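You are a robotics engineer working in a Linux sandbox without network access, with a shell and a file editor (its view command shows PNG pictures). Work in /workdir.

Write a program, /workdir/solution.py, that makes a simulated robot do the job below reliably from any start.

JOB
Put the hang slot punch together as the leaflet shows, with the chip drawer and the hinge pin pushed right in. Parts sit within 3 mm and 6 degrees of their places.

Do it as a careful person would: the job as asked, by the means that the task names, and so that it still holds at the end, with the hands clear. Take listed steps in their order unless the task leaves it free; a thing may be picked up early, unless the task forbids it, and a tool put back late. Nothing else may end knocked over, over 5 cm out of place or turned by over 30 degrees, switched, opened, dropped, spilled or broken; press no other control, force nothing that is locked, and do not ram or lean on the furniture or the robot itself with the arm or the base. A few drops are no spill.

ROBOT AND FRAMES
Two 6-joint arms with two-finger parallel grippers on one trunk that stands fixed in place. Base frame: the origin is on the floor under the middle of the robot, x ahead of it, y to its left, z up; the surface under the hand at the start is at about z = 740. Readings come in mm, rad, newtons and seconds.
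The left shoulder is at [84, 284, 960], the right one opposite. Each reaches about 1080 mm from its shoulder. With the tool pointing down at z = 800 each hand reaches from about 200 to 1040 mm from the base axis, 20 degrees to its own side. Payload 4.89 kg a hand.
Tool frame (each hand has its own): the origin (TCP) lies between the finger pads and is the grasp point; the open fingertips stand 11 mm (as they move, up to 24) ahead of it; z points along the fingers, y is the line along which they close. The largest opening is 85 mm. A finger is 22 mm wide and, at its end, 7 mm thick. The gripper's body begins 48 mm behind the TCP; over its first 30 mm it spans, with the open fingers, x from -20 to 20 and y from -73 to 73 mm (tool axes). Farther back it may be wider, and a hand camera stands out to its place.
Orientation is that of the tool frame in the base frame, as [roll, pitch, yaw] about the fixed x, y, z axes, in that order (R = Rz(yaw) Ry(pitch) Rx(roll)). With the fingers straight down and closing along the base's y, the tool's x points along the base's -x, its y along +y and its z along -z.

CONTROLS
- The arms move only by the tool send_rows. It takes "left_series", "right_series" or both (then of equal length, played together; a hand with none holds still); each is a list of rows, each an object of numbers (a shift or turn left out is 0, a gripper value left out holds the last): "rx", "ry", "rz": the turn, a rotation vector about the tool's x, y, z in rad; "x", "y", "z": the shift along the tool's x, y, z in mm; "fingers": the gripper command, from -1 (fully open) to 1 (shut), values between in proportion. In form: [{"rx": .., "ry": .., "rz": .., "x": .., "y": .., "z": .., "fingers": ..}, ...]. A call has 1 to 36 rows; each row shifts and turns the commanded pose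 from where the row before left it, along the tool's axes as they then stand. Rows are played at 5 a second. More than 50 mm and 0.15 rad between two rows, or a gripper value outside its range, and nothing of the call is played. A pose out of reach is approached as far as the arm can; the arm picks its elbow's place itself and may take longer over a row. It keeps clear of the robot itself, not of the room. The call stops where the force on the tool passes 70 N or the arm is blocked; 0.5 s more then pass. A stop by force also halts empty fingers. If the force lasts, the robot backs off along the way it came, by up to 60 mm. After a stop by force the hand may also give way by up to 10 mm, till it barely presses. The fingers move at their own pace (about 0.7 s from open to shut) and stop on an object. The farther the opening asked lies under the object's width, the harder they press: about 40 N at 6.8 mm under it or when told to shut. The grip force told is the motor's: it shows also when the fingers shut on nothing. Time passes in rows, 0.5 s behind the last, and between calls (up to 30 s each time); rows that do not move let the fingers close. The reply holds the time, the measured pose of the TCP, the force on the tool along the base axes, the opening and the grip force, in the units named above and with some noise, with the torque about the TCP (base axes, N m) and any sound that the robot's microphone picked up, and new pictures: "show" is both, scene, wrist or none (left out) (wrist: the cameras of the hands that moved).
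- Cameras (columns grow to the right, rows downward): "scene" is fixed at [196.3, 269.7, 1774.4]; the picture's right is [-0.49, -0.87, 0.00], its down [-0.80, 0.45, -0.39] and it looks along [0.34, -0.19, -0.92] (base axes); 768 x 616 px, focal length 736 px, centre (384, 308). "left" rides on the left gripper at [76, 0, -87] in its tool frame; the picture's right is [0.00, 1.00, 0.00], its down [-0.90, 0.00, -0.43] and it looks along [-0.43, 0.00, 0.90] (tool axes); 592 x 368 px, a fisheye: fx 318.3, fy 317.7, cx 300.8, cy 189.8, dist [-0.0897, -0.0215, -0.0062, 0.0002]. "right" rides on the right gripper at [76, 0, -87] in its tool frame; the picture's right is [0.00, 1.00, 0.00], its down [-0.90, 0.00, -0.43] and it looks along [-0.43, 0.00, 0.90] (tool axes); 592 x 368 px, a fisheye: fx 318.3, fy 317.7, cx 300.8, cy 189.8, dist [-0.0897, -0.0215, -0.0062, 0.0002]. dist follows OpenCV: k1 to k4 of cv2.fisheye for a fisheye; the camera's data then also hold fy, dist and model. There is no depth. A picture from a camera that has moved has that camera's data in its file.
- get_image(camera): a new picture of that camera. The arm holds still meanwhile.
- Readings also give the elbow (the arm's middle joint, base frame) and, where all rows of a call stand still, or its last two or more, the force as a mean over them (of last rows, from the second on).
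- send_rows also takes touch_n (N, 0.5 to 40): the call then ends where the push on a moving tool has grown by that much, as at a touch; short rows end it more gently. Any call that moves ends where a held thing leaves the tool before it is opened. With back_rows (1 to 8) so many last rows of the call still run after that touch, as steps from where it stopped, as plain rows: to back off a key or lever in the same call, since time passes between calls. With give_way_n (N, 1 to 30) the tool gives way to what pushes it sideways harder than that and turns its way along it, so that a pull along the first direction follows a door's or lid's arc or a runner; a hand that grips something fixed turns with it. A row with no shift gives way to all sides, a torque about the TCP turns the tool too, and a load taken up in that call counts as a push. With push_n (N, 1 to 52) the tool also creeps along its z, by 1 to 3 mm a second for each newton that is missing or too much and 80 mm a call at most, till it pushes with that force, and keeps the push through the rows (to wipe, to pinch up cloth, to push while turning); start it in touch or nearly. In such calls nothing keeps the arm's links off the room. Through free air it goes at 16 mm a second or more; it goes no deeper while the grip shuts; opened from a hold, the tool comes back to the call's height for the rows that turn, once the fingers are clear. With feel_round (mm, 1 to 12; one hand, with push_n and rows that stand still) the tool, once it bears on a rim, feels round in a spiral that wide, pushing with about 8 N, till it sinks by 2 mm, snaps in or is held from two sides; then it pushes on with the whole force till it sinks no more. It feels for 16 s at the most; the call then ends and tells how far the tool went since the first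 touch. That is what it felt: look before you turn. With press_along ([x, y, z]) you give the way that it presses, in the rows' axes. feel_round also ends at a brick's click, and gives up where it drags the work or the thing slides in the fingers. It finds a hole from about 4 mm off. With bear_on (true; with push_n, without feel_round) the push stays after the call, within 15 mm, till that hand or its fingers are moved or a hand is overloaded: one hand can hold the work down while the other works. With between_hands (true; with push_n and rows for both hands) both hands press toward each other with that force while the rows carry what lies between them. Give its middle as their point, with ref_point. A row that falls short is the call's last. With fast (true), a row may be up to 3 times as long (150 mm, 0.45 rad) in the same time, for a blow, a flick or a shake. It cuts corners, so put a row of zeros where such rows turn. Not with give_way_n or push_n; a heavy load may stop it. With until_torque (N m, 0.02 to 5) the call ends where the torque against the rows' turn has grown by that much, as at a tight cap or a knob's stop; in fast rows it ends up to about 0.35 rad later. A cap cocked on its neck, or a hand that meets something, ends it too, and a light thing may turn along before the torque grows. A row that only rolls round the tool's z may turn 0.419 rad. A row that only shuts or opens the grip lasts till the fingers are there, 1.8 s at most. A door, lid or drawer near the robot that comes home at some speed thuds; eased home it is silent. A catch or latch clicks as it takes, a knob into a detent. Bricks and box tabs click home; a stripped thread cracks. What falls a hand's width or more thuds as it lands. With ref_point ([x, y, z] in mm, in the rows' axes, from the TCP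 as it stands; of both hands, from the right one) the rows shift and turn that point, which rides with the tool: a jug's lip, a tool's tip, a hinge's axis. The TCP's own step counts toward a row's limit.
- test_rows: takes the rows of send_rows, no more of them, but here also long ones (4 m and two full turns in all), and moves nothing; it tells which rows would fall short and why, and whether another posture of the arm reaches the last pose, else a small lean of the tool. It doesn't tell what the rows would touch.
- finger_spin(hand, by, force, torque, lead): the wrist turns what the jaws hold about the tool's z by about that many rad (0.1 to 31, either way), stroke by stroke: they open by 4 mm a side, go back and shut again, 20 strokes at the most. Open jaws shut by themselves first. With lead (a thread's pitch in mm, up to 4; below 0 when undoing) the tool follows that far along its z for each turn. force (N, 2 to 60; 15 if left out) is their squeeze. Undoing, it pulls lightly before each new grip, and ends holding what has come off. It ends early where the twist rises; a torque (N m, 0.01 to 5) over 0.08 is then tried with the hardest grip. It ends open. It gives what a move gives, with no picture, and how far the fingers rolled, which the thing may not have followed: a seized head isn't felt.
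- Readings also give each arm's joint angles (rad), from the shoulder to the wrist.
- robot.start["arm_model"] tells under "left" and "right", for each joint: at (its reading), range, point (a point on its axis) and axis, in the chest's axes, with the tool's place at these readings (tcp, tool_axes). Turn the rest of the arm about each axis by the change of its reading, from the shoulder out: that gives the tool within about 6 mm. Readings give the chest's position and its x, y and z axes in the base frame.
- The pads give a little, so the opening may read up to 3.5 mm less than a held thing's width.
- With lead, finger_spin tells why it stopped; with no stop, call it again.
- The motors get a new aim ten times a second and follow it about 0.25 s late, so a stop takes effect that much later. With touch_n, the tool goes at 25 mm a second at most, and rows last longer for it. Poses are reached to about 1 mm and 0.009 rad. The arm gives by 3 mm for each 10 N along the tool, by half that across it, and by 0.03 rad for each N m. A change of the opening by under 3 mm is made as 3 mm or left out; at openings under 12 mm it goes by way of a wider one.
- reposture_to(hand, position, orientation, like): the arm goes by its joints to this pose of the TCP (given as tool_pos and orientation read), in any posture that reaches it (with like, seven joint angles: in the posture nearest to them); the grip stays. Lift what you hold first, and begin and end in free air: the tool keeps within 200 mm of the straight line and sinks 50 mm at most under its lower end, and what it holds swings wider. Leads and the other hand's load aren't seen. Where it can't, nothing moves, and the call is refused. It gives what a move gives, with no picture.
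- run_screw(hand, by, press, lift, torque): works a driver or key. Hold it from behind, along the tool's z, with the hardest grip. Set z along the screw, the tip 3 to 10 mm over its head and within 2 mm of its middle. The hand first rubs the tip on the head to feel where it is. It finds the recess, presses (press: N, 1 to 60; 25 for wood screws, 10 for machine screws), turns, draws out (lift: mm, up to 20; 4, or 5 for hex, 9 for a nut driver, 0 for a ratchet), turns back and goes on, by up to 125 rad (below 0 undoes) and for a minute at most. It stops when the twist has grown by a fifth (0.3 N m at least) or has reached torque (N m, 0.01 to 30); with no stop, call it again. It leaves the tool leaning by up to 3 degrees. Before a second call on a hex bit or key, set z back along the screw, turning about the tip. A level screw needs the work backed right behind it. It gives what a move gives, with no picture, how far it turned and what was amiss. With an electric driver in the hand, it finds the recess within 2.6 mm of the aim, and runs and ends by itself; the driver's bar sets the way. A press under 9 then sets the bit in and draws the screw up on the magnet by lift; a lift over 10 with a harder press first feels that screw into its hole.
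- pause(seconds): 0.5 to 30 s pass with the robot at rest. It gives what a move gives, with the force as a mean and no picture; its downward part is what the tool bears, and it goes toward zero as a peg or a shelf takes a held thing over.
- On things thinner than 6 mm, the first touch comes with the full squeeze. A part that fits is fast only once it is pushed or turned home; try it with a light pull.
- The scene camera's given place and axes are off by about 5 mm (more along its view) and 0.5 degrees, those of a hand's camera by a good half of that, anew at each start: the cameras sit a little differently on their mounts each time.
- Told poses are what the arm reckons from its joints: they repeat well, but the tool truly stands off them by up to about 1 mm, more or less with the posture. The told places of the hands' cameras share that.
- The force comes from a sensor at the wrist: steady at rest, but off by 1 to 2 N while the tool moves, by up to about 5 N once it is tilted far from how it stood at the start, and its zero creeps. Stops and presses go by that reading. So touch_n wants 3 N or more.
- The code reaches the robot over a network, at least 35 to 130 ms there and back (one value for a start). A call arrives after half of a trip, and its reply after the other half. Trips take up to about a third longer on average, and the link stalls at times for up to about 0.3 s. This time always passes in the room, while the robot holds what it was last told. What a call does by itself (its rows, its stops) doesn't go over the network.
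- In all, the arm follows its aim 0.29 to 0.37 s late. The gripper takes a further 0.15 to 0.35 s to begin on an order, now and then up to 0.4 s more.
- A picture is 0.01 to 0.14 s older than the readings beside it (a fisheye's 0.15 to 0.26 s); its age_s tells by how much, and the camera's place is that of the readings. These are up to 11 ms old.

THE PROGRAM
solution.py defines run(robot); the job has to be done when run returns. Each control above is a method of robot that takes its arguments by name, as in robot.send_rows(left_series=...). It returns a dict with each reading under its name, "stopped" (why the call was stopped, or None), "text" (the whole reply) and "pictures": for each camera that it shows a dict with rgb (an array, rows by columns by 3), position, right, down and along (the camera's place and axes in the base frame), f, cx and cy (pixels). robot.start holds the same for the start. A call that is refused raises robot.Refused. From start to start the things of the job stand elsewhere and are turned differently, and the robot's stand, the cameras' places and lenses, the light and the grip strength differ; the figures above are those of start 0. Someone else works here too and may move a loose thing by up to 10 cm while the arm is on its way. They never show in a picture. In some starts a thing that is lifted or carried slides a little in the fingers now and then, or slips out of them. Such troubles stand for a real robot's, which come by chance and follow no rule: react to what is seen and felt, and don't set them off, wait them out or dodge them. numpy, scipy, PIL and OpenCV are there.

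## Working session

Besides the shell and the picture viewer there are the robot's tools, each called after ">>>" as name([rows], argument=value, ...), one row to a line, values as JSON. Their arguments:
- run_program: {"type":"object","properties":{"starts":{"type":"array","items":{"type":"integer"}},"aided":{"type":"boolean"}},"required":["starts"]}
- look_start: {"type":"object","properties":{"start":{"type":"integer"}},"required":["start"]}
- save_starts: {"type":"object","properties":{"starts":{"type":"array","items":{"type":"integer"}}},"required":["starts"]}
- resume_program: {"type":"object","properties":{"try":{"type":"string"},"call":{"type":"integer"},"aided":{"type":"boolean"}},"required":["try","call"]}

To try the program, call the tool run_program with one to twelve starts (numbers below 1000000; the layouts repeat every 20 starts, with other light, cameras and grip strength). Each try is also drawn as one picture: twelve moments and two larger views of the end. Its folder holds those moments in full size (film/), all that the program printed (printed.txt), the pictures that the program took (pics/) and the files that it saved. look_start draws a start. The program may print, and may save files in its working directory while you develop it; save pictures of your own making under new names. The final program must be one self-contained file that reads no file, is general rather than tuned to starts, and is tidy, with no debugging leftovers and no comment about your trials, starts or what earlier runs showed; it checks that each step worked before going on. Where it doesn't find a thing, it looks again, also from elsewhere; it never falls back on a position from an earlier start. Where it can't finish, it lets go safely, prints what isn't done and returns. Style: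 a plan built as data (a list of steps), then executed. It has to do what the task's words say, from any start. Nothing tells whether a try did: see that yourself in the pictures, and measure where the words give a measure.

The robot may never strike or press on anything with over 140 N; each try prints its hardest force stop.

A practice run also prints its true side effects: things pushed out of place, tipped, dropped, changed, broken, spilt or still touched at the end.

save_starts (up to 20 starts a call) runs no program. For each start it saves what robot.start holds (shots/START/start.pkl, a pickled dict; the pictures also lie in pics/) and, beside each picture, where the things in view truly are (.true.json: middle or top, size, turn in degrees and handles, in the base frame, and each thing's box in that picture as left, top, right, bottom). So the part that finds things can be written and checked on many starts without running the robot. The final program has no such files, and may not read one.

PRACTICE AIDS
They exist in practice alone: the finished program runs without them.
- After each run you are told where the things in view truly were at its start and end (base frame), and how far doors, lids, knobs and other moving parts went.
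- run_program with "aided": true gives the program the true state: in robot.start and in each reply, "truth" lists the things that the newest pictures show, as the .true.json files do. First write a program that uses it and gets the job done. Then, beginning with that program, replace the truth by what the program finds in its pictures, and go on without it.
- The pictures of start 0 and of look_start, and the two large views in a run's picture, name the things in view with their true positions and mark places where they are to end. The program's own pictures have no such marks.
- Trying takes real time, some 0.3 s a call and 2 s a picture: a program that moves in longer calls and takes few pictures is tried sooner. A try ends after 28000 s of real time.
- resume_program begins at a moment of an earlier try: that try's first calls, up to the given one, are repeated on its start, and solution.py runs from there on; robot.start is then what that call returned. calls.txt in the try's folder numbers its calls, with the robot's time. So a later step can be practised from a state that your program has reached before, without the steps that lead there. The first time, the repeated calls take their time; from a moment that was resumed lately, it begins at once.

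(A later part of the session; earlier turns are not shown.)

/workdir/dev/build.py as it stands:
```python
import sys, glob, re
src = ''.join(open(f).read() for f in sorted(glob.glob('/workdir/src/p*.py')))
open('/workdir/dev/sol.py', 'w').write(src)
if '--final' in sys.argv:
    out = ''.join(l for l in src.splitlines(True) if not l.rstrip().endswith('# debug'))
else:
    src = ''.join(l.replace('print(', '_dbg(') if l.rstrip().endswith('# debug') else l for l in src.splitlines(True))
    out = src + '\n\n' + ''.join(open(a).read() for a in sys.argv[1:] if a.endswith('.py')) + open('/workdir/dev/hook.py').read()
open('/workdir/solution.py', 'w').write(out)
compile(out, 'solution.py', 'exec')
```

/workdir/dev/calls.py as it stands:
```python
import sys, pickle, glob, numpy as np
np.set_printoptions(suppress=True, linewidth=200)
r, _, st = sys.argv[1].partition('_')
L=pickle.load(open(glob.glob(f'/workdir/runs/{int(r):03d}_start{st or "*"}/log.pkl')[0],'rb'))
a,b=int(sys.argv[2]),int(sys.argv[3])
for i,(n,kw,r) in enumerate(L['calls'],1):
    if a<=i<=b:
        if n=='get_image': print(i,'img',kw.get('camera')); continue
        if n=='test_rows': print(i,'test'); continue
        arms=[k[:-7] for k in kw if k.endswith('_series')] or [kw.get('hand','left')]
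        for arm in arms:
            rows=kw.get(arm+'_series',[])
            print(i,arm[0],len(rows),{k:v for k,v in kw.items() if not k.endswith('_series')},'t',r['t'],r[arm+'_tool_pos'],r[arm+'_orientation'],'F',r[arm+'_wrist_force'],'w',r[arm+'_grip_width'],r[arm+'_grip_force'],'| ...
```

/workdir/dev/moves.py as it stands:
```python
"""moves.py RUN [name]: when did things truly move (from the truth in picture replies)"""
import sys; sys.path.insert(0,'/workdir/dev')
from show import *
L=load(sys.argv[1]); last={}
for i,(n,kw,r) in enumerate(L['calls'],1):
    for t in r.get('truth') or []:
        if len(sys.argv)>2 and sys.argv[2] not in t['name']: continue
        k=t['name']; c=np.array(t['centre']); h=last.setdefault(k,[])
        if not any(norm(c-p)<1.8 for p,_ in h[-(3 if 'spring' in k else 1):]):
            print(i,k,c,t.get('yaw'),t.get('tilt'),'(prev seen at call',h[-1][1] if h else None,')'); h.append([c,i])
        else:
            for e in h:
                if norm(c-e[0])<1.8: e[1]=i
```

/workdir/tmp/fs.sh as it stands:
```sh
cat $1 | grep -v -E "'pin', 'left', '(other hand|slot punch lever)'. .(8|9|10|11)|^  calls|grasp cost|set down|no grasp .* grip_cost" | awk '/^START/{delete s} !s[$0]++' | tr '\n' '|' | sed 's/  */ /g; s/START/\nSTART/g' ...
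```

```bash
cd /workdir; export OMP_NUM_THREADS=1 OPENBLAS_NUM_THREADS=1; python3 dev/build.py; python3 dev/names.py; (python3 dev/fake.py 0 0 1 2 3 4 5 6 7 8 9 > tmp/fa.txt 2>&1 &  python3 dev/fake.py 0 10 11 12 13 14 15 16 17 18 19 > tmp/fb.txt 2>&1; wait); bash tmp/fs.sh tmp/fa.txt; bash tmp/fs.sh tmp/fb.txt; python3 dev/fake.py 0 0 -v | grep -E "pick|set down|cost" | cut -c1-110 | tail -9
```

```text
undefined set()
attrs never set {'default_rng', 'Refused', 'send_rows', 'uniform', 'equations', 'normal', 'get_image', 'sliding_window_view', 'test_rows', 'stride_tricks'}
unused set() attrs unread set()
long lines []

START 0| ('lever', 'right', 'room') (-3.3, 154) | ('pin', 'right', 'room') (-3.1, 157)|


START 11| ('spring', 'left', 'guide block') (-3.6, 118)|

pick left [511.  394.  774.9] [0. 0. 0.] 6 (0, 0, 9) 31.6 moved [0. 0. 0.] [0.8 0.8 0.8]
   grasp cost 0.0
pick left [643.  236.  774.9] [0. 0. 0.] -3 (0, 0, 9) 31.6 moved [0. 0. 0.] [0.8 0.8 0.8]
   grasp cost 23.8
pick left [550.2 522.5 771.4] [-0.05 -0.01  0.  ] 103 (-7, 0, 4) 77 moved [ 0. -0. -0.] [0.8 0.8 0.8]
   grasp cost 118.4
pick right [635.  -19.9 771.7] [ 0.16 -0.46  0.  ] 19 (-33, 0, 8) 64 moved [ 0.  0. -0.] [0.8 0.8 0.8]
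   grasp cost 17.4
pick right [ 416.3 -263.2  772.6] [0.05 0.01 0.  ] -80 (0, -16, 0) 27.6 moved [ 0.  0. -0.] [0.8 0.8 0.8]
```

>>> run_program(starts=[184,185,186,187,188,189,190,191,192,193,200,220], aided=true)

```text
start 184: the program ran to its end; ended at 608 s after 309 calls; force stops 1, the hardest at 70 N; side effects: none; picture: runs/022_start184/film.png
truly, at the start (base frame, mm): chip drawer middle [336.0, -278.0, 754.0], turned -167.0 degrees; die plate middle [394.0, 154.0, 756.0], turned -90.0 degrees; guide block middle [508.0, 154.0, 757.0], turned -90.0 degrees; return spring middle [434.0, -12.0, 754.0], turned -171.0 degrees; return spring middle [365.0, 85.0, 754.0], turned 9.0 degrees; punch head middle [375.0, 280.0, 754.0], turned 124.0 degrees; slot punch lever middle [314.0, -168.0, 753.0], turned 6.0 degrees; hinge pin middle [553.0, -338.0, 751.0], turned 178.0 degrees; punch leaflet middle [776.0, -81.0, 873.0], turned -92.0 degrees; slot punch body middle [524.0, -16.0, 781.0], turned -90.0 degrees; grey work mat middle [482.0, -16.0, 755.0], turned -90.0 degrees
truly, at the end (base frame, mm): chip drawer middle [504.0, -27.0, 756.0], turned -89.0 degrees; die plate middle [555.0, 282.0, 748.0], turned -1.0 degrees; guide block middle [508.0, 154.0, 757.0], turned -90.0 degrees; return spring middle [434.0, -12.0, 754.0], turned -171.0 degrees; return spring middle [365.0, 85.0, 754.0], turned 9.0 degrees; punch head middle [375.0, 280.0, 754.0], turned 124.0 degrees; slot punch lever middle [314.0, -168.0, 753.0], turned 6.0 degrees; hinge pin middle [553.0, -338.0, 751.0], turned 178.0 degrees
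chip drawer: the right arm was stopped: stopped in row 7 (right hand): the held thing left the tool; the commanded pose is now the measured one
die plate: the left arm was stopped: stopped in row 8 (left hand): the held thing left the tool; the commanded pose is now the measured one
die plate: the fingers missed the die plate
die plate: the fingers missed the die plate
die plate: the fingers missed the die plate
die plate: the fingers missed the die plate
die plate: the fingers missed the die plate
die plate: the fingers missed the die plate
Not done: die plate, guide block, return spring, return spring, punch head, slot punch lever, hinge pin
cpu 102 pictures 63

start 185: the program ran to its end; ended at 730 s after 395 calls; force stops 0; side effects: none; picture: runs/022_start185/film.png
truly, at the start (base frame, mm): chip drawer middle [496.0, -114.0, 754.0], turned -116.0 degrees; die plate middle [494.0, 254.0, 756.0], turned -90.0 degrees; guide block middle [608.0, 254.0, 757.0], turned -90.0 degrees; return spring middle [418.0, 107.0, 754.0], turned -39.0 degrees; return spring middle [683.0, 382.0, 754.0], turned -68.0 degrees; punch head middle [589.0, 492.0, 753.0], turned -66.0 degrees; slot punch lever middle [634.0, -120.0, 761.0], turned 179.0 degrees; hinge pin middle [585.0, -268.0, 751.0], turned 126.0 degrees; slot punch body middle [624.0, 84.0, 781.0], turned -90.0 degrees; grey work mat middle [582.0, 84.0, 755.0], turned -90.0 degrees; punch leaflet middle [901.0, 105.0, 873.0], turned -86.0 degrees
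truly, at the end (base frame, mm): chip drawer middle [604.0, 77.0, 756.0], turned -91.0 degrees; die plate middle [615.0, 89.0, 768.0], turned -91.0 degrees; guide block middle [619.0, 89.0, 775.0], turned -91.0 degrees; return spring middle [628.0, 107.0, 788.0], turned -70.0 degrees; punch head middle [624.0, 89.0, 791.0], turned -91.0 degrees; slot punch lever middle [624.0, 89.0, 808.0], turned -91.0 degrees; hinge pin middle [669.0, 80.0, 806.0], turned -91.0 degrees
slot punch lever: the right arm was stopped: stopped in row 5 (right hand): the held thing left the tool; the commanded pose is now the measured one
The punch is put together.
cpu 76 pictures 89

start 186: the program ran to its end; ended at 643 s after 348 calls; force stops 0; side effects: none; picture: runs/022_start186/film.png
truly, at the start (base frame, mm): chip drawer middle [422.0, -22.0, 754.0], turned 96.0 degrees; die plate middle [394.0, 254.0, 756.0], turned -90.0 degrees; guide block middle [508.0, 254.0, 757.0], turned -90.0 degrees; return spring middle [465.0, 256.0, 754.0], turned 8.0 degrees; return spring middle [614.0, 143.0, 754.0], turned -45.0 degrees; punch head middle [309.0, 191.0, 754.0], turned -179.0 degrees; slot punch lever middle [384.0, -332.0, 751.0], turned -76.0 degrees; hinge pin middle [339.0, -111.0, 749.0], turned 176.0 degrees; punch leaflet middle [787.0, 26.0, 873.0], turned -85.0 degrees; slot punch body middle [524.0, 84.0, 781.0], turned -90.0 degrees
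truly, at the end (base frame, mm): chip drawer middle [505.0, 79.0, 756.0], turned -92.0 degrees; die plate middle [516.0, 91.0, 768.0], turned -91.0 degrees; guide block middle [520.0, 91.0, 775.0], turned -91.0 degrees; return spring middle [528.0, 108.0, 788.0], turned -57.0 degrees; punch head middle [525.0, 91.0, 791.0], turned -91.0 degrees; slot punch lever middle [525.0, 91.0, 808.0], turned -91.0 degrees; hinge pin middle [570.0, 83.0, 806.0], turned -91.0 degrees
The punch is put together.
cpu 61 pictures 79

start 187: the program ran to its end; ended at 688 s after 367 calls; force stops 0; side effects: none; picture: runs/022_start187/film.png
truly, at the start (base frame, mm): chip drawer middle [532.0, -275.0, 754.0], turned -60.0 degrees; die plate middle [444.0, 204.0, 756.0], turned -90.0 degrees; guide block middle [558.0, 204.0, 757.0], turned -90.0 degrees; return spring middle [671.0, 118.0, 754.0], turned 32.0 degrees; return spring middle [533.0, 323.0, 754.0], turned -61.0 degrees; punch head middle [356.0, 35.0, 752.0], turned 105.0 degrees; slot punch lever middle [444.0, -125.0, 753.0], turned 147.0 degrees; hinge pin middle [473.0, -364.0, 749.0], turned -89.0 degrees; slot punch body middle [574.0, 34.0, 781.0], turned -90.0 degrees; grey work mat middle [532.0, 34.0, 755.0], turned -90.0 degrees; punch leaflet middle [858.0, 119.0, 873.0], turned -98.0 degrees
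truly, at the end (base frame, mm): chip drawer middle [556.0, 28.0, 756.0], turned -91.0 degrees; die plate middle [566.0, 41.0, 768.0], turned -91.0 degrees; guide block middle [570.0, 40.0, 775.0], turned -91.0 degrees; return spring middle [580.0, 58.0, 788.0], turned -61.0 degrees; punch head middle [575.0, 40.0, 791.0], turned -91.0 degrees; slot punch lever middle [575.0, 41.0, 808.0], turned -91.0 degrees; hinge pin middle [621.0, 33.0, 806.0], turned -91.0 degrees
The punch is put together.
cpu 64 pictures 87

start 188: the program ran to its end; ended at 840 s after 451 calls; force stops 0; side effects: none; picture: runs/022_start188/film.png
truly, at the start (base frame, mm): chip drawer middle [394.0, -137.0, 754.0], turned -144.0 degrees; die plate middle [344.0, 154.0, 756.0], turned -90.0 degrees; guide block middle [458.0, 154.0, 757.0], turned -90.0 degrees; return spring middle [264.0, 157.0, 754.0], turned 43.0 degrees; return spring middle [372.0, 3.0, 754.0], turned 100.0 degrees; punch head middle [581.0, 83.0, 754.0], turned -131.0 degrees; slot punch lever middle [563.0, -149.0, 753.0], turned -171.0 degrees; hinge pin middle [391.0, -284.0, 751.0], turned 137.0 degrees; punch leaflet middle [759.0, 1.0, 873.0], turned -95.0 degrees; slot punch body middle [474.0, -16.0, 781.0], turned -90.0 degrees; grey work mat middle [432.0, -16.0, 755.0], turned -90.0 degrees
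truly, at the end (base frame, mm): chip drawer middle [456.0, -19.0, 756.0], turned -92.0 degrees; die plate middle [467.0, -7.0, 768.0], turned -92.0 degrees; guide block middle [471.0, -7.0, 775.0], turned -92.0 degrees; return spring middle [482.0, 9.0, 788.0], turned 41.0 degrees; punch head middle [476.0, -7.0, 791.0], turned -92.0 degrees; slot punch lever middle [476.0, -8.0, 808.0], turned -92.0 degrees; hinge pin middle [521.0, -16.0, 806.0], turned -92.0 degrees; slot punch body middle [477.0, -7.0, 781.0], turned -92.0 degrees
chip drawer: the fingers missed the chip drawer
The punch is put together.
cpu 93 pictures 110

start 189: the program ran to its end; ended at 710 s after 381 calls; force stops 0; side effects: none; picture: runs/022_start189/film.png
truly, at the start (base frame, mm): chip drawer middle [332.0, -86.0, 754.0], turned 69.0 degrees; die plate middle [344.0, 204.0, 756.0], turned -90.0 degrees; guide block middle [458.0, 204.0, 757.0], turned -90.0 degrees; return spring middle [381.0, 368.0, 754.0], turned -164.0 degrees; return spring middle [304.0, 292.0, 754.0], turned -117.0 degrees; punch head middle [461.0, 418.0, 754.0], turned -92.0 degrees; slot punch lever middle [457.0, -250.0, 753.0], turned -75.0 degrees; hinge pin middle [289.0, -330.0, 751.0], turned 43.0 degrees; punch leaflet middle [759.0, 18.0, 873.0], turned -96.0 degrees; slot punch body middle [474.0, 34.0, 781.0], turned -90.0 degrees
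truly, at the end (base frame, mm): chip drawer middle [455.0, 26.0, 756.0], turned -91.0 degrees; die plate middle [466.0, 38.0, 768.0], turned -90.0 degrees; guide block middle [470.0, 38.0, 775.0], turned -91.0 degrees; return spring middle [479.0, 55.0, 788.0], turned 120.0 degrees; punch head middle [475.0, 39.0, 791.0], turned -91.0 degrees; slot punch lever middle [475.0, 39.0, 808.0], turned -91.0 degrees; hinge pin middle [520.0, 31.0, 806.0], turned -91.0 degrees
hinge pin: the right arm was stopped: stopped in row 29 (right hand): the held thing left the tool; the commanded pose is now the measured one
The punch is put together.
cpu 81 pictures 88

start 190: the program ran to its end; ended at 715 s after 402 calls; force stops 0; side effects: none; picture: runs/022_start190/film.png
truly, at the start (base frame, mm): chip drawer middle [405.0, -147.0, 754.0], turned -140.0 degrees; die plate middle [444.0, 254.0, 756.0], turned -90.0 degrees; guide block middle [558.0, 254.0, 757.0], turned -90.0 degrees; return spring middle [541.0, 428.0, 754.0], turned 106.0 degrees; return spring middle [576.0, 186.0, 754.0], turned 128.0 degrees; punch head middle [450.0, 387.0, 765.0], turned -79.0 degrees; slot punch lever middle [442.0, -338.0, 750.0], turned 1.0 degrees; hinge pin middle [602.0, -200.0, 751.0], turned -116.0 degrees; slot punch body middle [574.0, 84.0, 781.0], turned -90.0 degrees; punch leaflet middle [867.0, 19.0, 873.0], turned -103.0 degrees; grey work mat middle [532.0, 84.0, 755.0], turned -90.0 degrees
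truly, at the end (base frame, mm): chip drawer middle [555.0, 79.0, 756.0], turned -92.0 degrees; die plate middle [566.0, 91.0, 768.0], turned -92.0 degrees; guide block middle [570.0, 91.0, 775.0], turned -92.0 degrees; return spring middle [580.0, 108.0, 788.0], turned 111.0 degrees; punch head middle [575.0, 91.0, 791.0], turned -92.0 degrees; slot punch lever middle [575.0, 91.0, 808.0], turned -92.0 degrees; hinge pin middle [621.0, 82.0, 806.0], turned -92.0 degrees
punch head: the left arm was stopped: stopped in row 7 (left hand): the held thing left the tool; the commanded pose is now the measured one
The punch is put together.
cpu 74 pictures 94

start 191: the program ran to its end; ended at 696 s after 379 calls; force stops 0; side effects: none; picture: runs/022_start191/film.png
truly, at the start (base frame, mm): chip drawer middle [411.0, -112.0, 754.0], turned 4.0 degrees; die plate middle [444.0, 154.0, 756.0], turned -90.0 degrees; guide block middle [558.0, 154.0, 757.0], turned -90.0 degrees; return spring middle [441.0, 55.0, 754.0], turned 132.0 degrees; return spring middle [532.0, 397.0, 745.0], turned 0.0 degrees; punch head middle [604.0, 280.0, 754.0], turned -104.0 degrees; slot punch lever middle [652.0, 119.0, 753.0], turned 36.0 degrees; hinge pin middle [468.0, -176.0, 751.0], turned 30.0 degrees; punch leaflet middle [832.0, -39.0, 873.0], turned -91.0 degrees; slot punch body middle [574.0, -16.0, 781.0], turned -90.0 degrees; grey work mat middle [532.0, -16.0, 755.0], turned -90.0 degrees
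truly, at the end (base frame, mm): chip drawer middle [557.0, -20.0, 756.0], turned -88.0 degrees; die plate middle [567.0, -8.0, 768.0], turned -88.0 degrees; guide block middle [571.0, -8.0, 775.0], turned -88.0 degrees; return spring middle [579.0, 10.0, 788.0], turned 114.0 degrees; punch head middle [576.0, -8.0, 791.0], turned -88.0 degrees; slot punch lever middle [575.0, -8.0, 808.0], turned -88.0 degrees; hinge pin middle [621.0, -13.0, 806.0], turned -88.0 degrees
The punch is put together.
cpu 67 pictures 87

start 192: the program ran to its end; ended at 661 s after 342 calls; force stops 0; side effects: none; picture: runs/022_start192/film.png
truly, at the start (base frame, mm): chip drawer middle [344.0, -182.0, 754.0], turned -97.0 degrees; die plate middle [394.0, 254.0, 756.0], turned -90.0 degrees; guide block middle [508.0, 254.0, 757.0], turned -90.0 degrees; return spring middle [419.0, 162.0, 754.0], turned 27.0 degrees; return spring middle [375.0, 383.0, 754.0], turned -71.0 degrees; punch head middle [545.0, 411.0, 754.0], turned -47.0 degrees; slot punch lever middle [495.0, -184.0, 753.0], turned 75.0 degrees; hinge pin middle [500.0, -281.0, 751.0], turned -179.0 degrees; punch leaflet middle [800.0, 169.0, 873.0], turned -94.0 degrees; slot punch body middle [524.0, 84.0, 781.0], turned -90.0 degrees; grey work mat middle [482.0, 84.0, 755.0], turned -90.0 degrees
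truly, at the end (base frame, mm): chip drawer middle [505.0, 75.0, 756.0], turned -91.0 degrees; die plate middle [516.0, 87.0, 768.0], turned -92.0 degrees; guide block middle [520.0, 87.0, 775.0], turned -91.0 degrees; punch head middle [525.0, 87.0, 791.0], turned -91.0 degrees; slot punch lever middle [525.0, 87.0, 808.0], turned -91.0 degrees; hinge pin middle [570.0, 79.0, 806.0], turned -91.0 degrees
The punch is put together.
cpu 61 pictures 79

start 193: the program ran to its end; ended at 814 s after 429 calls; force stops 0; side effects: none; picture: runs/022_start193/film.png
truly, at the start (base frame, mm): chip drawer middle [584.0, -304.0, 754.0], turned -6.0 degrees; die plate middle [444.0, 154.0, 756.0], turned -90.0 degrees; guide block middle [558.0, 154.0, 757.0], turned -90.0 degrees; return spring middle [650.0, 261.0, 754.0], turned -63.0 degrees; return spring middle [447.0, 213.0, 754.0], turned -101.0 degrees; punch head middle [544.0, 342.0, 754.0], turned -123.0 degrees; slot punch lever middle [412.0, -64.0, 753.0], turned 83.0 degrees; hinge pin middle [426.0, -421.0, 749.0], turned 169.0 degrees; slot punch body middle [574.0, -16.0, 781.0], turned -90.0 degrees; grey work mat middle [532.0, -16.0, 755.0], turned -90.0 degrees; punch leaflet middle [823.0, -100.0, 873.0], turned -90.0 degrees
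truly, at the end (base frame, mm): chip drawer middle [555.0, -24.0, 756.0], turned -91.0 degrees; die plate middle [566.0, -12.0, 768.0], turned -91.0 degrees; guide block middle [570.0, -12.0, 775.0], turned -91.0 degrees; return spring middle [580.0, 5.0, 788.0], turned -116.0 degrees; punch head middle [575.0, -11.0, 791.0], turned -91.0 degrees; slot punch lever middle [575.0, -11.0, 808.0], turned -91.0 degrees; hinge pin middle [620.0, -19.0, 806.0], turned -91.0 degrees
die plate: the left arm was stopped: stopped in row 7 (left hand): the held thing left the tool; the commanded pose is now the measured one
die plate: the left arm was stopped: stopped in row 5 (left hand): the held thing left the tool; the commanded pose is now the measured one
die plate: the left arm was stopped: stopped in row 8 (left hand): the held thing left the tool; the commanded pose is now the measured one
The punch is put together.
cpu 84 pictures 94

start 200: the program ran to its end; ended at 660 s after 357 calls; force stops 0; side effects: none; picture: runs/022_start200/film.png
truly, at the start (base frame, mm): chip drawer middle [408.0, -100.0, 754.0], turned 89.0 degrees; die plate middle [444.0, 254.0, 756.0], turned -90.0 degrees; guide block middle [558.0, 254.0, 757.0], turned -90.0 degrees; return spring middle [511.0, 394.0, 754.0], turned 81.0 degrees; return spring middle [643.0, 236.0, 754.0], turned -48.0 degrees; punch head middle [551.0, 519.0, 748.0], turned 13.0 degrees; slot punch lever middle [652.0, -14.0, 753.0], turned 109.0 degrees; hinge pin middle [408.0, -216.0, 751.0], turned -80.0 degrees; slot punch body middle [574.0, 84.0, 781.0], turned -90.0 degrees; grey work mat middle [532.0, 84.0, 755.0], turned -90.0 degrees; punch leaflet middle [857.0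, 70.0, 873.0], turned -92.0 degrees
truly, at the end (base frame, mm): chip drawer middle [555.0, 79.0, 756.0], turned -91.0 degrees; die plate middle [565.0, 92.0, 768.0], turned -91.0 degrees; guide block middle [569.0, 91.0, 775.0], turned -91.0 degrees; return spring middle [578.0, 108.0, 788.0], turned -43.0 degrees; punch head middle [574.0, 91.0, 791.0], turned -91.0 degrees; slot punch lever middle [574.0, 92.0, 808.0], turned -91.0 degrees; hinge pin middle [620.0, 83.0, 806.0], turned -91.0 degrees
The punch is put together.
cpu 61 pictures 81

start 220: the program ran to its end; ended at 801 s after 438 calls; force stops 0; side effects: none; picture: runs/022_start220/film.png
truly, at the start (base frame, mm): chip drawer middle [408.0, -100.0, 754.0], turned 89.0 degrees; die plate middle [444.0, 254.0, 756.0], turned -90.0 degrees; guide block middle [558.0, 254.0, 757.0], turned -90.0 degrees; return spring middle [511.0, 394.0, 754.0], turned 81.0 degrees; return spring middle [643.0, 236.0, 754.0], turned -48.0 degrees; punch head middle [551.0, 519.0, 748.0], turned 13.0 degrees; slot punch lever middle [652.0, -14.0, 753.0], turned 109.0 degrees; hinge pin middle [408.0, -216.0, 751.0], turned -80.0 degrees; slot punch body middle [574.0, 84.0, 781.0], turned -90.0 degrees; grey work mat middle [532.0, 84.0, 755.0], turned -90.0 degrees
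truly, at the end (base frame, mm): chip drawer middle [556.0, 79.0, 756.0], turned -92.0 degrees; die plate middle [567.0, 91.0, 768.0], turned -91.0 degrees; guide block middle [571.0, 91.0, 775.0], turned -92.0 degrees; return spring middle [581.0, 107.0, 788.0], turned 64.0 degrees; punch head middle [576.0, 91.0, 791.0], turned -92.0 degrees; slot punch lever middle [576.0, 91.0, 808.0], turned -91.0 degrees; hinge pin middle [621.0, 83.0, 806.0], turned -92.0 degrees
guide block: the left arm was stopped: stopped in row 7 (left hand): the held thing left the tool; the commanded pose is now the measured one
slot punch lever: the right arm was stopped: stopped in row 5 (right hand): the held thing left the tool; the commanded pose is now the measured one
hinge pin: the right arm was stopped: stopped in row 6 (right hand): the held thing left the tool; the commanded pose is now the measured one
The punch is put together.
cpu 92 pictures 98
```

```bash
cd /workdir; export OMP_NUM_THREADS=1 OPENBLAS_NUM_THREADS=1; grep -n "" runs/022_start184/debug.txt | sed -n '/== die plate/,$p' | grep -v "cover" | cut -c1-190 | head -60; python3 dev/moves.py 22_184 die
```

```text
81:[148] == die plate
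82:[155] found die plate [394.  154.8 755.3] [-0.008 -0.013  1.   ] 0 [0.7  0.65] 0.66
83:[156]    grasp cost 0.0
84:[158] pick left [394.1 155.  771.3] [-0.01  0.01  0.  ] 0 (-13, 0, 2) 77 moved [-0.1  0.   0.1] [0.7  0.65 0.62]
85:[163] grip 56.8 22.4 [0.4 0.3 0.4] [-0.086 -0.    -0.342  0.     0.003  0.   ]
86:[164]    !! heard: thud
87:[164]    !! stopped in row 8 (left hand): the held thing left the tool; the commanded pose is now the measured one
88:[164] die plate: the left arm was stopped: stopped in row 8 (left hand): the held thing left the tool; the commanded pose is now the measured one
89:[166] == clearing the left hand
90:[167] == clearing the right hand
91:[167] == die plate
96:[173]    likely [([414.0, 131.0, 756.0], 0.52), ([440.0, 260.0, 783.0], 0.36), ([587.0, 29.0, 748.0], 0.18)]
97:[179] found die plate [413.4 131.5 754.7] [0.013 0.24  0.971] 2 [0.71 0.63] 0.65
98:[179]    neighbour return spring [364.1  85.  753.3] [365.   85.5 753.5] 0.98
99:[180]    grasp cost 89.5
100:[182] pick left [413.1 126.6 774.5] [ 0.24 -0.01  0.  ] 2 (-13, 0, 2) 77 moved [-0.1 -0.1  0.2] [0.71 0.63 0.68]
101:[188] grip 0.0 13.0 [-1.4 -1.4 14.9] [ 0.248  0.     0.02   0.     0.002 -0.   ]
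102:[188] die plate: the fingers missed the die plate
103:[190] == clearing the left hand
104:[191] == clearing the right hand
105:[191] == die plate
106:[197] found die plate [413.9 131.2 754.4] [0.008 0.24  0.971] 2 [0.61 0.62] 0.58
107:[197]    neighbour return spring [365.   85.5 753.5] [365.   85.6 753.6] 0.91
108:[200]    grasp cost 128.0
109:[202] pick left [424.8 126.3 774.1] [0.24 0.   0.  ] 2 (-2, 0, 2) 77 moved [-0.  -0.3  0. ] [0.6  0.62 0.66]
110:[208]    !! stopped in row 1 (left hand): the held thing left the tool; the commanded pose is now the measured one
111:[208] grip 0.0 18.5 [1.8 1.3 1.7] [-0.061  0.    -0.274  0.     0.003  0.   ]
112:[208] die plate: the fingers missed the die plate
113:[211] == clearing the left hand
114:[212] == clearing the right hand
115:[212] == die plate
116:[218] found die plate [413.5 131.6 754.8] [0.012 0.247 0.969] 2 [0.58 0.71] 0.58
117:[218]    neighbour return spring [365.   85.6 753.6] [365.2  85.5 753. ] 0.94
118:[221]    grasp cost 137.4
119:[223] pick left [413.6 126.4 774.3] [ 0.25 -0.    0.  ] -178 (-13, 0, 2) 77 moved [ 0.2 -0.3 -0. ] [0.58 0.72 0.62]
120:[227] grip 0.0 12.8 [-1.8  0.3 14.4] [ 0.258 -0.    -0.074  0.    -0.    -0.   ]
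121:[227] die plate: the fingers missed the die plate
122:[229] == clearing the left hand
123:[230] == clearing the right hand
124:[230] == die plate
125:[236] found die plate [414.1 131.1 754.6] [0.01  0.247 0.969] 2 [0.72 0.64] 0.66
126:[236]    neighbour return spring [365.2  85.5 753. ] [364.9  85.6 753.4] 0.79
127:[238]    grasp cost 166.3
128:[240] pick left [411.2 125.9 774. ] [0.25 0.   0.  ] 2 (-24, 0, 2) 77 moved [ 0.1 -0.1 -0.1] [0.72 0.64 0.68]
129:[246] grip 0.0 13.3 [-1.  -0.7 13.5] [ 0.136  0.     0.787 -0.     0.002 -0.   ]
130:[246] die plate: the fingers missed the die plate
131:[248] == clearing the left hand
132:[249] == clearing the right hand
133:[249] == die plate
134:[255] found die plate [415.6 131.2 753.8] [0.015 0.242 0.97 ] 3 [0.62 0.58] 0.59
135:[255]    neighbour return spring [364.9  85.6 753.4] [365.   85.5 753.4] 0.86
136:[255]    grasp cost inf
137:[255]    grasp cost inf
138:[257]    grasp cost 78.7
139:[259] pick left [415.6 126.6 770.4] [0.24 0.   0.  ] -87 (-13, 0, 2) 74 moved [ 0.  -0.5  0.4] [0.62 0.58 0.64]
140:[264] grip 54.0 23.2 [1.1 0.7 0.1] [-0.172  0.     0.319  0.     0.001 -0.   ]
141:[265] set down die plate [551.4090047  283.01644515 745.56766077] 4.0
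142:[276] found die plate [551.6 282.8 746.9] [-0.    0.01  1.  ] 90 [0.84 0.83] 0.83
143:[277]    grasp cost 85.0
144:[279] pick left [551.4 282.9 766.5] [0.   0.01 0.  ] 90 (-13, 0, 2) 77 moved [-0.5  0.1  0. ] [0.84 0.82 0.79]
1 die plate [394. 154. 756.] -90.0 0 (prev seen at call None )
164 die plate [413. 131. 755.] -88.0 14 (prev seen at call 163 )
246 die plate [415. 131. 755.] -87.0 14 (prev seen at call 245 )
266 die plate [551. 282. 847.] 0.0 3 (prev seen at call 265 )
267 die plate [552. 283. 757.] 0.0 3 (prev seen at call 266 )
268 die plate [552. 282. 750.] 0.0 3 (prev seen at call 267 )
269 die plate [552. 282. 748.] 0.0 0 (prev seen at call 268 )
284 die plate [555. 282. 747.] 0.0 0 (prev seen at call 283 )
```

```bash
cd /workdir; export OMP_NUM_THREADS=1 OPENBLAS_NUM_THREADS=1; sed -n '145,$p' runs/022_start184/debug.txt | grep -v "cover" | cut -c1-190 | head -30; python3 dev/calls.py 22_184 183 190 | cut -c1-260; python3 dev/calls.py 22_184 280 287 | cut -c1-260;  python3 dev/calls.py 22_184 300 309 | cut -c1-260; grep -E "grip .*" runs/0{16,17,19,20,21,22}*/debug.txt | awk '{print $1,$3,$4,$5,$6,$7,$8}' | grep -E " 5[5-7]\.[0-9] " | wc -l
```

```text
[284] grip 0.0 13.0 [-2.3 -0.5 15.9] [ 0.329  0.     0.268 -0.    -0.001 -0.   ]
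[284] die plate: the fingers missed the die plate
[286] == clearing the left hand
[287] == clearing the right hand
[287] == die plate
[293] found die plate [555.1 282.7 747. ] [0.001 0.005 1.   ] 90 [0.71 0.87] 0.75
[297]    grasp cost 124.2
[299] pick left [555.  271.3 766.5] [0. 0. 0.] 90 (-24, 0, 2) 77 moved [-0.2 -0.3 -0.2] [0.71 0.87 0.77]
[305] grip 0.0 18.5 [-1.8  0.7  3.8] [-0.546  0.     0.249 -0.    -0.001 -0.   ]
[305] die plate: the fingers missed the die plate
[308] == clearing the left hand
[309] == clearing the right hand
[309] == clearing the left hand
[309] == clearing the right hand
[309] Not done: die plate, guide block, return spring, return spring, punch head, slot punch lever, hinge pin
[309] cpu 102 pictures 63
183 l 9 {'touch_n': 8} t 357.6 [412.5, 125.1, 780.2] [2.901, 0.014, -3.115] F [1.0, 1.3, 0.7] w 77.1 0.1 | oF [-0.6, 0.4, -0.5] 
184 l 4 {'touch_n': 8} t 359.1 [413.0, 127.2, 774.4] [2.901, 0.014, -3.115] F [1.6, 0.3, 0.7] w 77.1 0.0 | oF [-0.5, 0.3, -0.3] 
185 l 2 {} t 360.2 [412.9, 127.2, 774.4] [2.901, 0.014, -3.115] F [1.3, 0.3, 0.6] w 77.1 0.1 | oF [-0.5, 0.2, -0.2] 
186 l 2 {} t 361.3 [412.9, 127.2, 774.4] [2.901, 0.014, -3.115] F [1.7, 0.4, 0.6] w 77.1 0.0 | oF [-0.5, 0.4, -0.6] 
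187 l 2 {} t 362.4 [413.4, 126.2, 774.4] [2.899, 0.014, -3.115] F [1.4, 0.7, 0.6] w 77.1 0.1 | oF [-0.7, 0.0, -0.3] 
188 l 1 {} t 364.7 [413.1, 124.4, 779.5] [2.901, 0.016, -3.115] F [-1.4, -1.4, 14.9] w 0.0 13.0 | oF [-0.2, 0.0, -0.6] 
189 l 1 {} t 366.8 [413.1, 124.4, 779.4] [2.901, 0.016, -3.115] F [1.4, 0.9, 0.6] w 77.1 0.1 | oF [-0.4, 0.1, -0.1] 
190 l 5 {} t 368.5 [412.8, 115.8, 815.4] [2.901, 0.016, -3.115] F [1.4, 1.5, 0.3] w 77.1 0.1 | oF [-0.6, 0.3, -0.3] 
280 l 9 {'touch_n': 8} t 559.4 [552.5, 282.4, 772.9] [3.14, 0.0, -1.587] F [0.9, 0.6, 0.6] w 77.1 0.1 | oF [-1.0, -0.1, -1.0] 
281 l 4 {'touch_n': 8} t 560.9 [552.4, 282.4, 766.5] [3.14, 0.0, -1.587] F [0.3, 0.8, 0.5] w 77.1 0.0 | oF [-1.2, 0.1, -0.9] 
282 l 2 {} t 562.0 [552.3, 282.4, 766.6] [3.14, 0.0, -1.587] F [0.3, 0.8, 0.7] w 77.1 0.1 | oF [-1.0, -0.2, -0.9] 
283 l 2 {} t 563.0 [551.6, 283.2, 766.8] [3.14, 0.0, -1.587] F [0.8, 0.2, 0.8] w 77.1 0.1 | oF [-1.2, 0.1, -0.6] 
284 l 1 {} t 565.6 [551.9, 282.9, 772.6] [-3.14, 0.003, -1.587] F [-2.3, -0.5, 15.9] w 0.0 13.0 | oF [-0.4, -0.2, -0.9] 
285 l 1 {} t 568.5 [551.9, 282.9, 773.0] [-3.142, 0.002, -1.587] F [0.6, 0.0, 0.1] w 77.5 0.0 | oF [-0.7, -0.1, -1.1] 
286 l 5 {} t 570.2 [552.0, 282.8, 808.3] [-3.14, 0.002, -1.587] F [0.3, 0.4, -0.8] w 77.5 0.2 | oF [-0.2, 0.0, -0.6] 
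287 l 19 {} t 574.7 [430.7, 333.2, 1045.7] [-3.14, -0.002, 3.133] F [0.6, 0.5, -0.4] w 77.5 0.0 | oF [-0.4, 0.0, -0.8] 
300 l 9 {'touch_n': 8} t 591.5 [556.3, 270.6, 772.4] [-3.14, 0.002, -1.581] F [0.6, -0.1, 0.8] w 77.1 0.1 | oF [-0.7, 0.2, -0.9] 
301 l 5 {'touch_n': 8} t 593.2 [556.4, 270.7, 766.7] [-3.14, 0.002, -1.581] F [0.3, 0.3, 0.3] w 77.1 0.0 | oF [-0.7, 0.2, -0.7] 
302 l 2 {} t 594.3 [556.4, 270.8, 766.8] [-3.14, 0.002, -1.581] F [0.3, 0.4, 0.5] w 77.1 0.1 | oF [-0.7, -0.1, -0.6] 
303 l 2 {} t 595.4 [555.9, 271.6, 765.8] [-3.14, 0.002, -1.581] F [0.7, -0.3, 0.4] w 77.1 0.1 | oF [-0.5, 0.0, -0.6] 
304 l 2 {} t 596.5 [555.2, 270.8, 766.7] [-3.14, 0.001, -1.583] F [0.8, -0.1, 0.6] w 77.1 0.1 | oF [-0.7, 0.6, -0.5] 
305 l 1 {} t 598.5 [555.3, 271.3, 773.1] [3.14, 0.002, -1.583] F [-1.8, 0.7, 3.8] w 0.0 18.5 | oF [-0.9, 0.2, -0.4] stopped in row 1 (left hand): the force on the tool passed its limit at 70 N (the readings are from after the 
306 l 1 {} t 600.8 [555.7, 271.2, 772.7] [-3.14, 0.002, -1.583] F [-0.1, 0.1, 0.2] w 77.5 0.0 | oF [-0.7, -0.1, -0.9] 
307 l 5 {} t 602.5 [555.0, 271.3, 815.4] [-3.14, 0.002, -1.583] F [0.9, -0.1, 0.2] w 77.5 0.1 | oF [-0.8, -0.1, -0.6] 
308 l 2 {} t 603.6 [553.7, 271.4, 808.3] [3.131, 0.002, -1.574] F [0.2, -0.1, 0.6] w 77.1 0.0 | oF [-0.6, 0.1, -0.7] 
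309 l 19 {} t 608.1 [431.4, 332.8, 1046.3] [3.138, -0.005, 3.14] F [0.6, 0.4, -0.1] w 77.5 0.1 | oF [-0.7, 0.1, -0.3] 
312
```

```bash
cd /workdir; for f in runs/0{09,10,13,15,16,17,19,20,21,22}*/debug.txt; do grep -A7 -E "found die plate" $f | grep -E "found die|pick|grip" | awk -v f=$(echo $f | cut -c6-17) '/found/{s=$0} /pick/{p=$0} /grip/{print f, s, "|", p, "|", $0}' | sed -E 's/\[[0-9]+\] //g; s/found die plate//; s/ moved.*\|/ |/; s/  */ /g' | grep -v -E "75[5-6]\.[0-9]?\] \[ ?-?0\.0?[01]?[0-9]? +-?0\.0?[01]?[0-9]? +1\." | cut -c1-210; done
```

```text
010_start20/ [443.4 253.2 756. ] [ 0.004 -0.005 1. ] 0 [0.69 0.67] 0.67 | pick left [443.6 253.5 771.6] [-0. -0. 0.] 0 (-13, 0, 2) 71 | grip 56.7 21.8 [-0.3 0.2 -0.3] [-0.224 -0. 0.024 0. -0.001 -0. ]
010_start23/ [474.6 115.4 752.6] [0.001 0.173 0.985] -3 [0.7 0.84] 0.73 | pick left [474.5 112.1 771.9] [ 0.17 -0.01 0. ] -3 (-13, 0, 2) 71 | grip 0.0 20.1 [-4.6 -1.6 16. ] [ 0.01 -0. 0.232 0. -0.004 -0. ]
010_start23/ [475.5 110.4 752.4] [0.003 0.156 0.988] -3 [0.77 0.76] 0.77 | pick left [475.4 107.9 768.7] [ 0.16 -0.01 0. ] 87 (-13, 0, 2) 68 | grip 54.0 25.9 [-0.5 -0.1 3.2] [-0.283 -0. 0.198 0. -0. -0. ]
010_start36/ [437.4 153.3 752.4] [-0.212 -0.002 0.977] 0 [0.63 0.61] 0.61 | pick left [439.3 153.3 768.4] [-0. 0.11 0. ] 0 (-13, 0, 2) 71 | grip 56.9 28.2 [ 0.3 0.2 -0.7] [ 0.537 0. 0.391 0. -0.004 -0. ]
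013_start80/ [443.5 254.9 754.9] [ 0.001 -0.006 1. ] 0 [0.68 0.67] 0.67 | pick left [443.4 254.9 770.9] [-0.01 -0. 0. ] 0 (-13, 0, 2) 71 | grip 56.7 40.5 [-0.7 -0.5 0.4] [-0.674 0. -0.18 -0. -0.004 -0. ]
013_start81/ [393.7 153.6 754.8] [-0.001 -0.006 1. ] 0 [0.6 0.59] 0.59 | pick left [393.7 153.7 770.5] [-0.01 -0. 0. ] 0 (-13, 0, 2) 71 | grip 56.7 42.7 [0.3 0.4 0.8] [ 0.036 -0. 0.303 -0. 0.001 -0. ]
013_start86/ [393.8 253.8 754.8] [ 0.009 -0.005 1. ] 0 [0.65 0.66] 0.65 | pick left [393.6 253.8 770.9] [-0.01 -0.01 0. ] 0 (-13, 0, 2) 71 | grip 56.9 39.8 [0.6 0. 0.3] [ 0.452 -0. -0.44 0. 0.001 0. ]
013_start88/ [344.4 154.1 754.7] [ 0.005 -0. 1. ] 0 [0.63 0.69] 0.64 | pick left [344.4 154. 770.4] [ 0. -0. 0.] 0 (-13, 0, 2) 71 | grip 56.7 31.7 [0.5 0.1 0.5] [-0.088 -0. -0.123 -0. 0.001 -0. ]
015_start112 [393.7 253.8 754.9] [ 0.006 -0.001 1. ] 0 [0.67 0.67] 0.67 | pick left [393.7 253.9 771. ] [-0. -0. 0.] 0 (-13, 0, 2) 77 | grip 56.9 28.8 [-0.2 0.2 0.3] [-0.247 0. 0.241 0. 0. 0. ]
015_start119 [464.7 92.2 782.1] [0.112 0.014 0.994] 0 [0.71 0.7 ] 0.69 | pick left [462.4 91.7 797.5] [ 0.02 -0.14 0. ] 0 (-13, 0, 2) 77 | grip 56.7 25.7 [-0.6 1.2 0.9] [-0.501 -0. 0.281 -0. 0.002 -0. ]
015_start88/ [344.3 154. 754.7] [ 0.006 -0.004 1. ] 0 [0.61 0.68] 0.63 | pick left [344.5 154.1 770.5] [-0. -0. 0.] 0 (-13, 0, 2) 77 | grip 56.7 31.3 [ 0.6 -0.6 0.1] [ 0.689 0. 0.074 0. 0.002 -0. ]
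015_start88/ [439.3 23.5 767.1] [-0.008 -0.008 1. ] -8 [0.74 0.72] 0.73 | pick left [439.4 23.6 785.2] [-0.01 0.01 0. ] -8 (-13, 0, 2) 77 | grip 57.3 31.4 [ 0. -0.3 -0.5] [ 0.401 -0. 0.013 -0. 0.003 -0. ]
015_start94/ [345.3 79.9 747.8] [-0.001 -0.001 1. ] 3 [0.81 0.91] 0.84 | pick left [345.1 80.3 765.7] [0. 0. 0.] 3 (-13, 0, 2) 77 | grip 56.8 28.6 [-0.7 0.5 3.4] [-0.146 -0. 0.16 0. -0.003 0. ]
016_start122 [343.7 153.7 754.6] [-0.004 -0.002 1. ] 0 [0.57 0.62] 0.59 | pick left [343.9 153.8 770.5] [-0. 0. 0.] 0 (-13, 0, 2) 77 | grip 57.0 23.6 [-0.2 0.6 0.2] [-0.313 -0. -0.074 0. -0.001 -0. ]
016_start123 [443. 153.6 755. ] [ 0.002 -0.008 1. ] 0 [0.63 0.64] 0.63 | pick left [442.9 153.8 770.6] [-0.01 -0. 0. ] 0 (-13, 0, 2) 77 | grip 56.8 39.2 [ 0.6 -0.2 0.1] [-0.349 0. -0.512 0. -0.001 0. ]
016_start131 [444. 153.7 754.6] [ 0.006 -0.006 1. ] 0 [0.63 0.63] 0.63 | pick left [444. 153.7 770.7] [-0.01 -0.01 0. ] 0 (-13, 0, 2) 77 | grip 56.8 31.6 [ 0.7 -0.4 0.2] [ 0.301 0. 0.184 -0. -0.006 -0. ]
017_start139 [343.6 254. 754.8] [ 0.004 -0.002 1. ] 0 [0.69 0.68] 0.68 | pick left [343.8 254. 770.8] [-0. -0. 0.] 0 (-13, 0, 2) 77 | grip 56.9 22.4 [-1.1 -0.5 1.8] [ 0.094 0. 0.267 -0. 0.003 -0. ]
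019_start136 [443.8 154.2 754.9] [ 0.005 -0.006 1. ] 0 [0.64 0.66] 0.65 | pick left [444.1 154.2 770.8] [-0. -0. 0.] 0 (-13, 0, 2) 77 | grip 56.9 24.1 [ 0.3 -1.4 -0.7] [-0.386 -0. -0.273 -0. 0. -0. ]
019_start145 [494.2 253.1 755. ] [-0.015 -0.015 1. ] 0 [0.7 0.75] 0.71 | pick left [494.9 253.6 771.1] [-0.01 0.01 0. ] 0 (-13, 0, 2) 77 | grip 57.4 25.3 [-0.2 0.3 0.7] [-0.435 -0. 0.058 -0. -0.003 -0. ]
019_start146 [393.7 253.8 755. ] [0.005 0. 1. ] 0 [0.7 0.71] 0.7 | pick left [393.2 253.8 770.9] [-0. -0.01 0. ] 0 (-13, 0, 2) 77 | grip 56.8 34.6 [1.1 0.5 0.6] [-0.325 0. -0.141 0. 0.002 0. ]
019_start151 [443.9 154. 754.9] [-0.005 -0.008 1. ] 0 [0.8 0.75] 0.76 | pick left [444. 154.1 770.6] [-0.01 0. 0. ] 0 (-13, 0, 2) 77 | grip 56.9 25.3 [-0.6 0.6 0.8] [-0.174 0. 0.363 0. -0.001 -0. ]
020_start160 [563.3 71.4 767.9] [-0.02 0.01 1. ] 3 [0.8 0.76] 0.91 | pick left [557.7 253.3 772.8] [0. 0. 0.] 0 (-9, 0, 5) 77 | grip 56.9 22.4 [-0.3 0.9 0.2] [ 0.876 0. -0.174 -0. -0. 0. ]
020_start161 [394.1 153.8 755. ] [ 0.005 -0.004 1. ] 0 [0.66 0.68] 0.67 | pick left [394.3 153.7 771. ] [-0. -0. 0.] 0 (-13, 0, 2) 77 | grip 56.8 24.0 [0. 1.1 0.5] [ 0.381 0. -0.715 0. 0.001 -0. ]
020_start162 [344.2 153.8 755. ] [0.005 0. 1. ] 0 [0.62 0.66] 0.63 | pick left [344.2 154. 770.8] [ 0. -0. 0.] 0 (-13, 0, 2) 77 | grip 56.9 27.2 [ 0.1 -0.2 0. ] [-0.088 -0. 0.284 -0. 0.002 -0. ]
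020_start163 [443.9 153.7 754.8] [ 0.005 -0.005 1. ] 0 [0.63 0.65] 0.64 | pick left [443.8 153.9 770.7] [-0.01 -0. 0. ] 0 (-13, 0, 2) 77 | grip 56.7 34.4 [-0.2 -0.4 2.7] [ 0.461 0. -0.009 0. 0.005 -0. ]
021_start177 [443.5 304.2 754.8] [ 0.003 -0.001 1. ] 0 [0.69 0.66] 0.67 | pick left [443.7 304.3 771.2] [-0. -0. 0.] 0 (-13, 0, 2) 77 | grip 56.9 24.7 [-1.1 -0.3 -0.1] [ 0.238 -0. 0.364 0. 0.001 0. ]
021_start182 [344.1 154.2 755. ] [ 0.005 -0.005 1. ] 0 [0.64 0.69] 0.65 | pick left [344.3 154.6 770.9] [-0. -0. 0.] 0 (-13, 0, 2) 77 | grip 56.9 27.7 [ 0. 0.5 -0.1] [ 0.449 -0. -0.258 0. -0. -0. ]
022_start184 [413.4 131.5 754.7] [0.013 0.24 0.971] 2 [0.71 0.63] 0.65 | pick left [413.1 126.6 774.5] [ 0.24 -0.01 0. ] 2 (-13, 0, 2) 77 | grip 0.0 13.0 [-1.4 -1.4 14.9] [ 0.248 0. 0.02 0. 0.002 -0. ]
022_start184 [413.9 131.2 754.4] [0.008 0.24 0.971] 2 [0.61 0.62] 0.58 | pick left [424.8 126.3 774.1] [0.24 0. 0. ] 2 (-2, 0, 2) 77 | grip 0.0 18.5 [1.8 1.3 1.7] [-0.061 0. -0.274 0. 0.003 0. ]
022_start184 [413.5 131.6 754.8] [0.012 0.247 0.969] 2 [0.58 0.71] 0.58 | pick left [413.6 126.4 774.3] [ 0.25 -0. 0. ] -178 (-13, 0, 2) 77 | grip 0.0 12.8 [-1.8 0.3 14.4] [ 0.258 -0. -0.074 0. -0. -0. ]
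022_start184 [414.1 131.1 754.6] [0.01 0.247 0.969] 2 [0.72 0.64] 0.66 | pick left [411.2 125.9 774. ] [0.25 0. 0. ] 2 (-24, 0, 2) 77 | grip 0.0 13.3 [-1. -0.7 13.5] [ 0.136 0. 0.787 -0. 0.002 -0. ]
022_start184 [415.6 131.2 753.8] [0.015 0.242 0.97 ] 3 [0.62 0.58] 0.59 | pick left [415.6 126.6 770.4] [0.24 0. 0. ] -87 (-13, 0, 2) 74 | grip 54.0 23.2 [1.1 0.7 0.1] [-0.172 0. 0.319 0. 0.001 -0. ]
022_start184 [551.6 282.8 746.9] [-0. 0.01 1. ] 90 [0.84 0.83] 0.83 | pick left [551.4 282.9 766.5] [0. 0.01 0. ] 90 (-13, 0, 2) 77 | grip 0.0 13.0 [-2.3 -0.5 15.9] [ 0.329 0. 0.268 -0. -0.001 -0. ]
022_start184 [555.1 282.7 747. ] [0.001 0.005 1. ] 90 [0.71 0.87] 0.75 | pick left [555. 271.3 766.5] [0. 0. 0.] 90 (-24, 0, 2) 77 | grip 0.0 18.5 [-1.8 0.7 3.8] [-0.546 0. 0.249 -0. -0.001 -0. ]
022_start188 [343.7 154.1 754.8] [-0.008 -0.013 1. ] 0 [0.71 0.76] 0.72 | pick left [344. 154.2 771.1] [-0.01 0. 0. ] 0 (-13, 0, 2) 77 | grip 57.3 41.9 [ 0.4 0. -0.1] [-0.036 0. -0.23 0. 0.006 -0. ]
022_start192 [393.8 254.4 754.7] [ 0.001 -0.006 1. ] 0 [0.6 0.62] 0.6 | pick left [393.7 254.5 770.8] [-0.01 -0. 0. ] 0 (-13, 0, 2) 77 | grip 56.7 28.8 [-0.3 0.8 0.9] [ 0.045 -0. 0.122 -0. -0.003 -0. ]
022_start193 [455.6 134.9 753.7] [0.218 0.001 0.976] -1 [0.79 0.6 ] 0.65 | pick left [443. 135.1 767.1] [-0. -0.12 0. ] -1 (-24, 0, 2) 77 | grip 56.8 30.0 [ 0. -0.4 0.8] [ 0.224 -0. -0.115 0. -0.004 -0. ]
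022_start200 [444. 254.3 755. ] [ 0.002 -0.007 1. ] 0 [0.6 0.66] 0.61 | pick left [444.3 254.1 770.7] [-0.01 0. 0. ] 0 (-13, 0, 2) 77 | grip 56.7 41.6 [-0.2 0.2 0.6] [ 0.118 0. -0.226 0. -0.003 -0. ]
022_start220 [443.9 253.6 754.9] [0.003 0. 1. ] 0 [0.65 0.65] 0.65 | pick left [444. 253.6 770.9] [-0. -0. 0.] 0 (-13, 0, 2) 77 | grip 56.8 42.7 [-0.3 -0.1 -0.3] [-0.233 -0. 0.024 0. 0. 0. ]grep: runs/009*/debug.txt: No such file or directory
```

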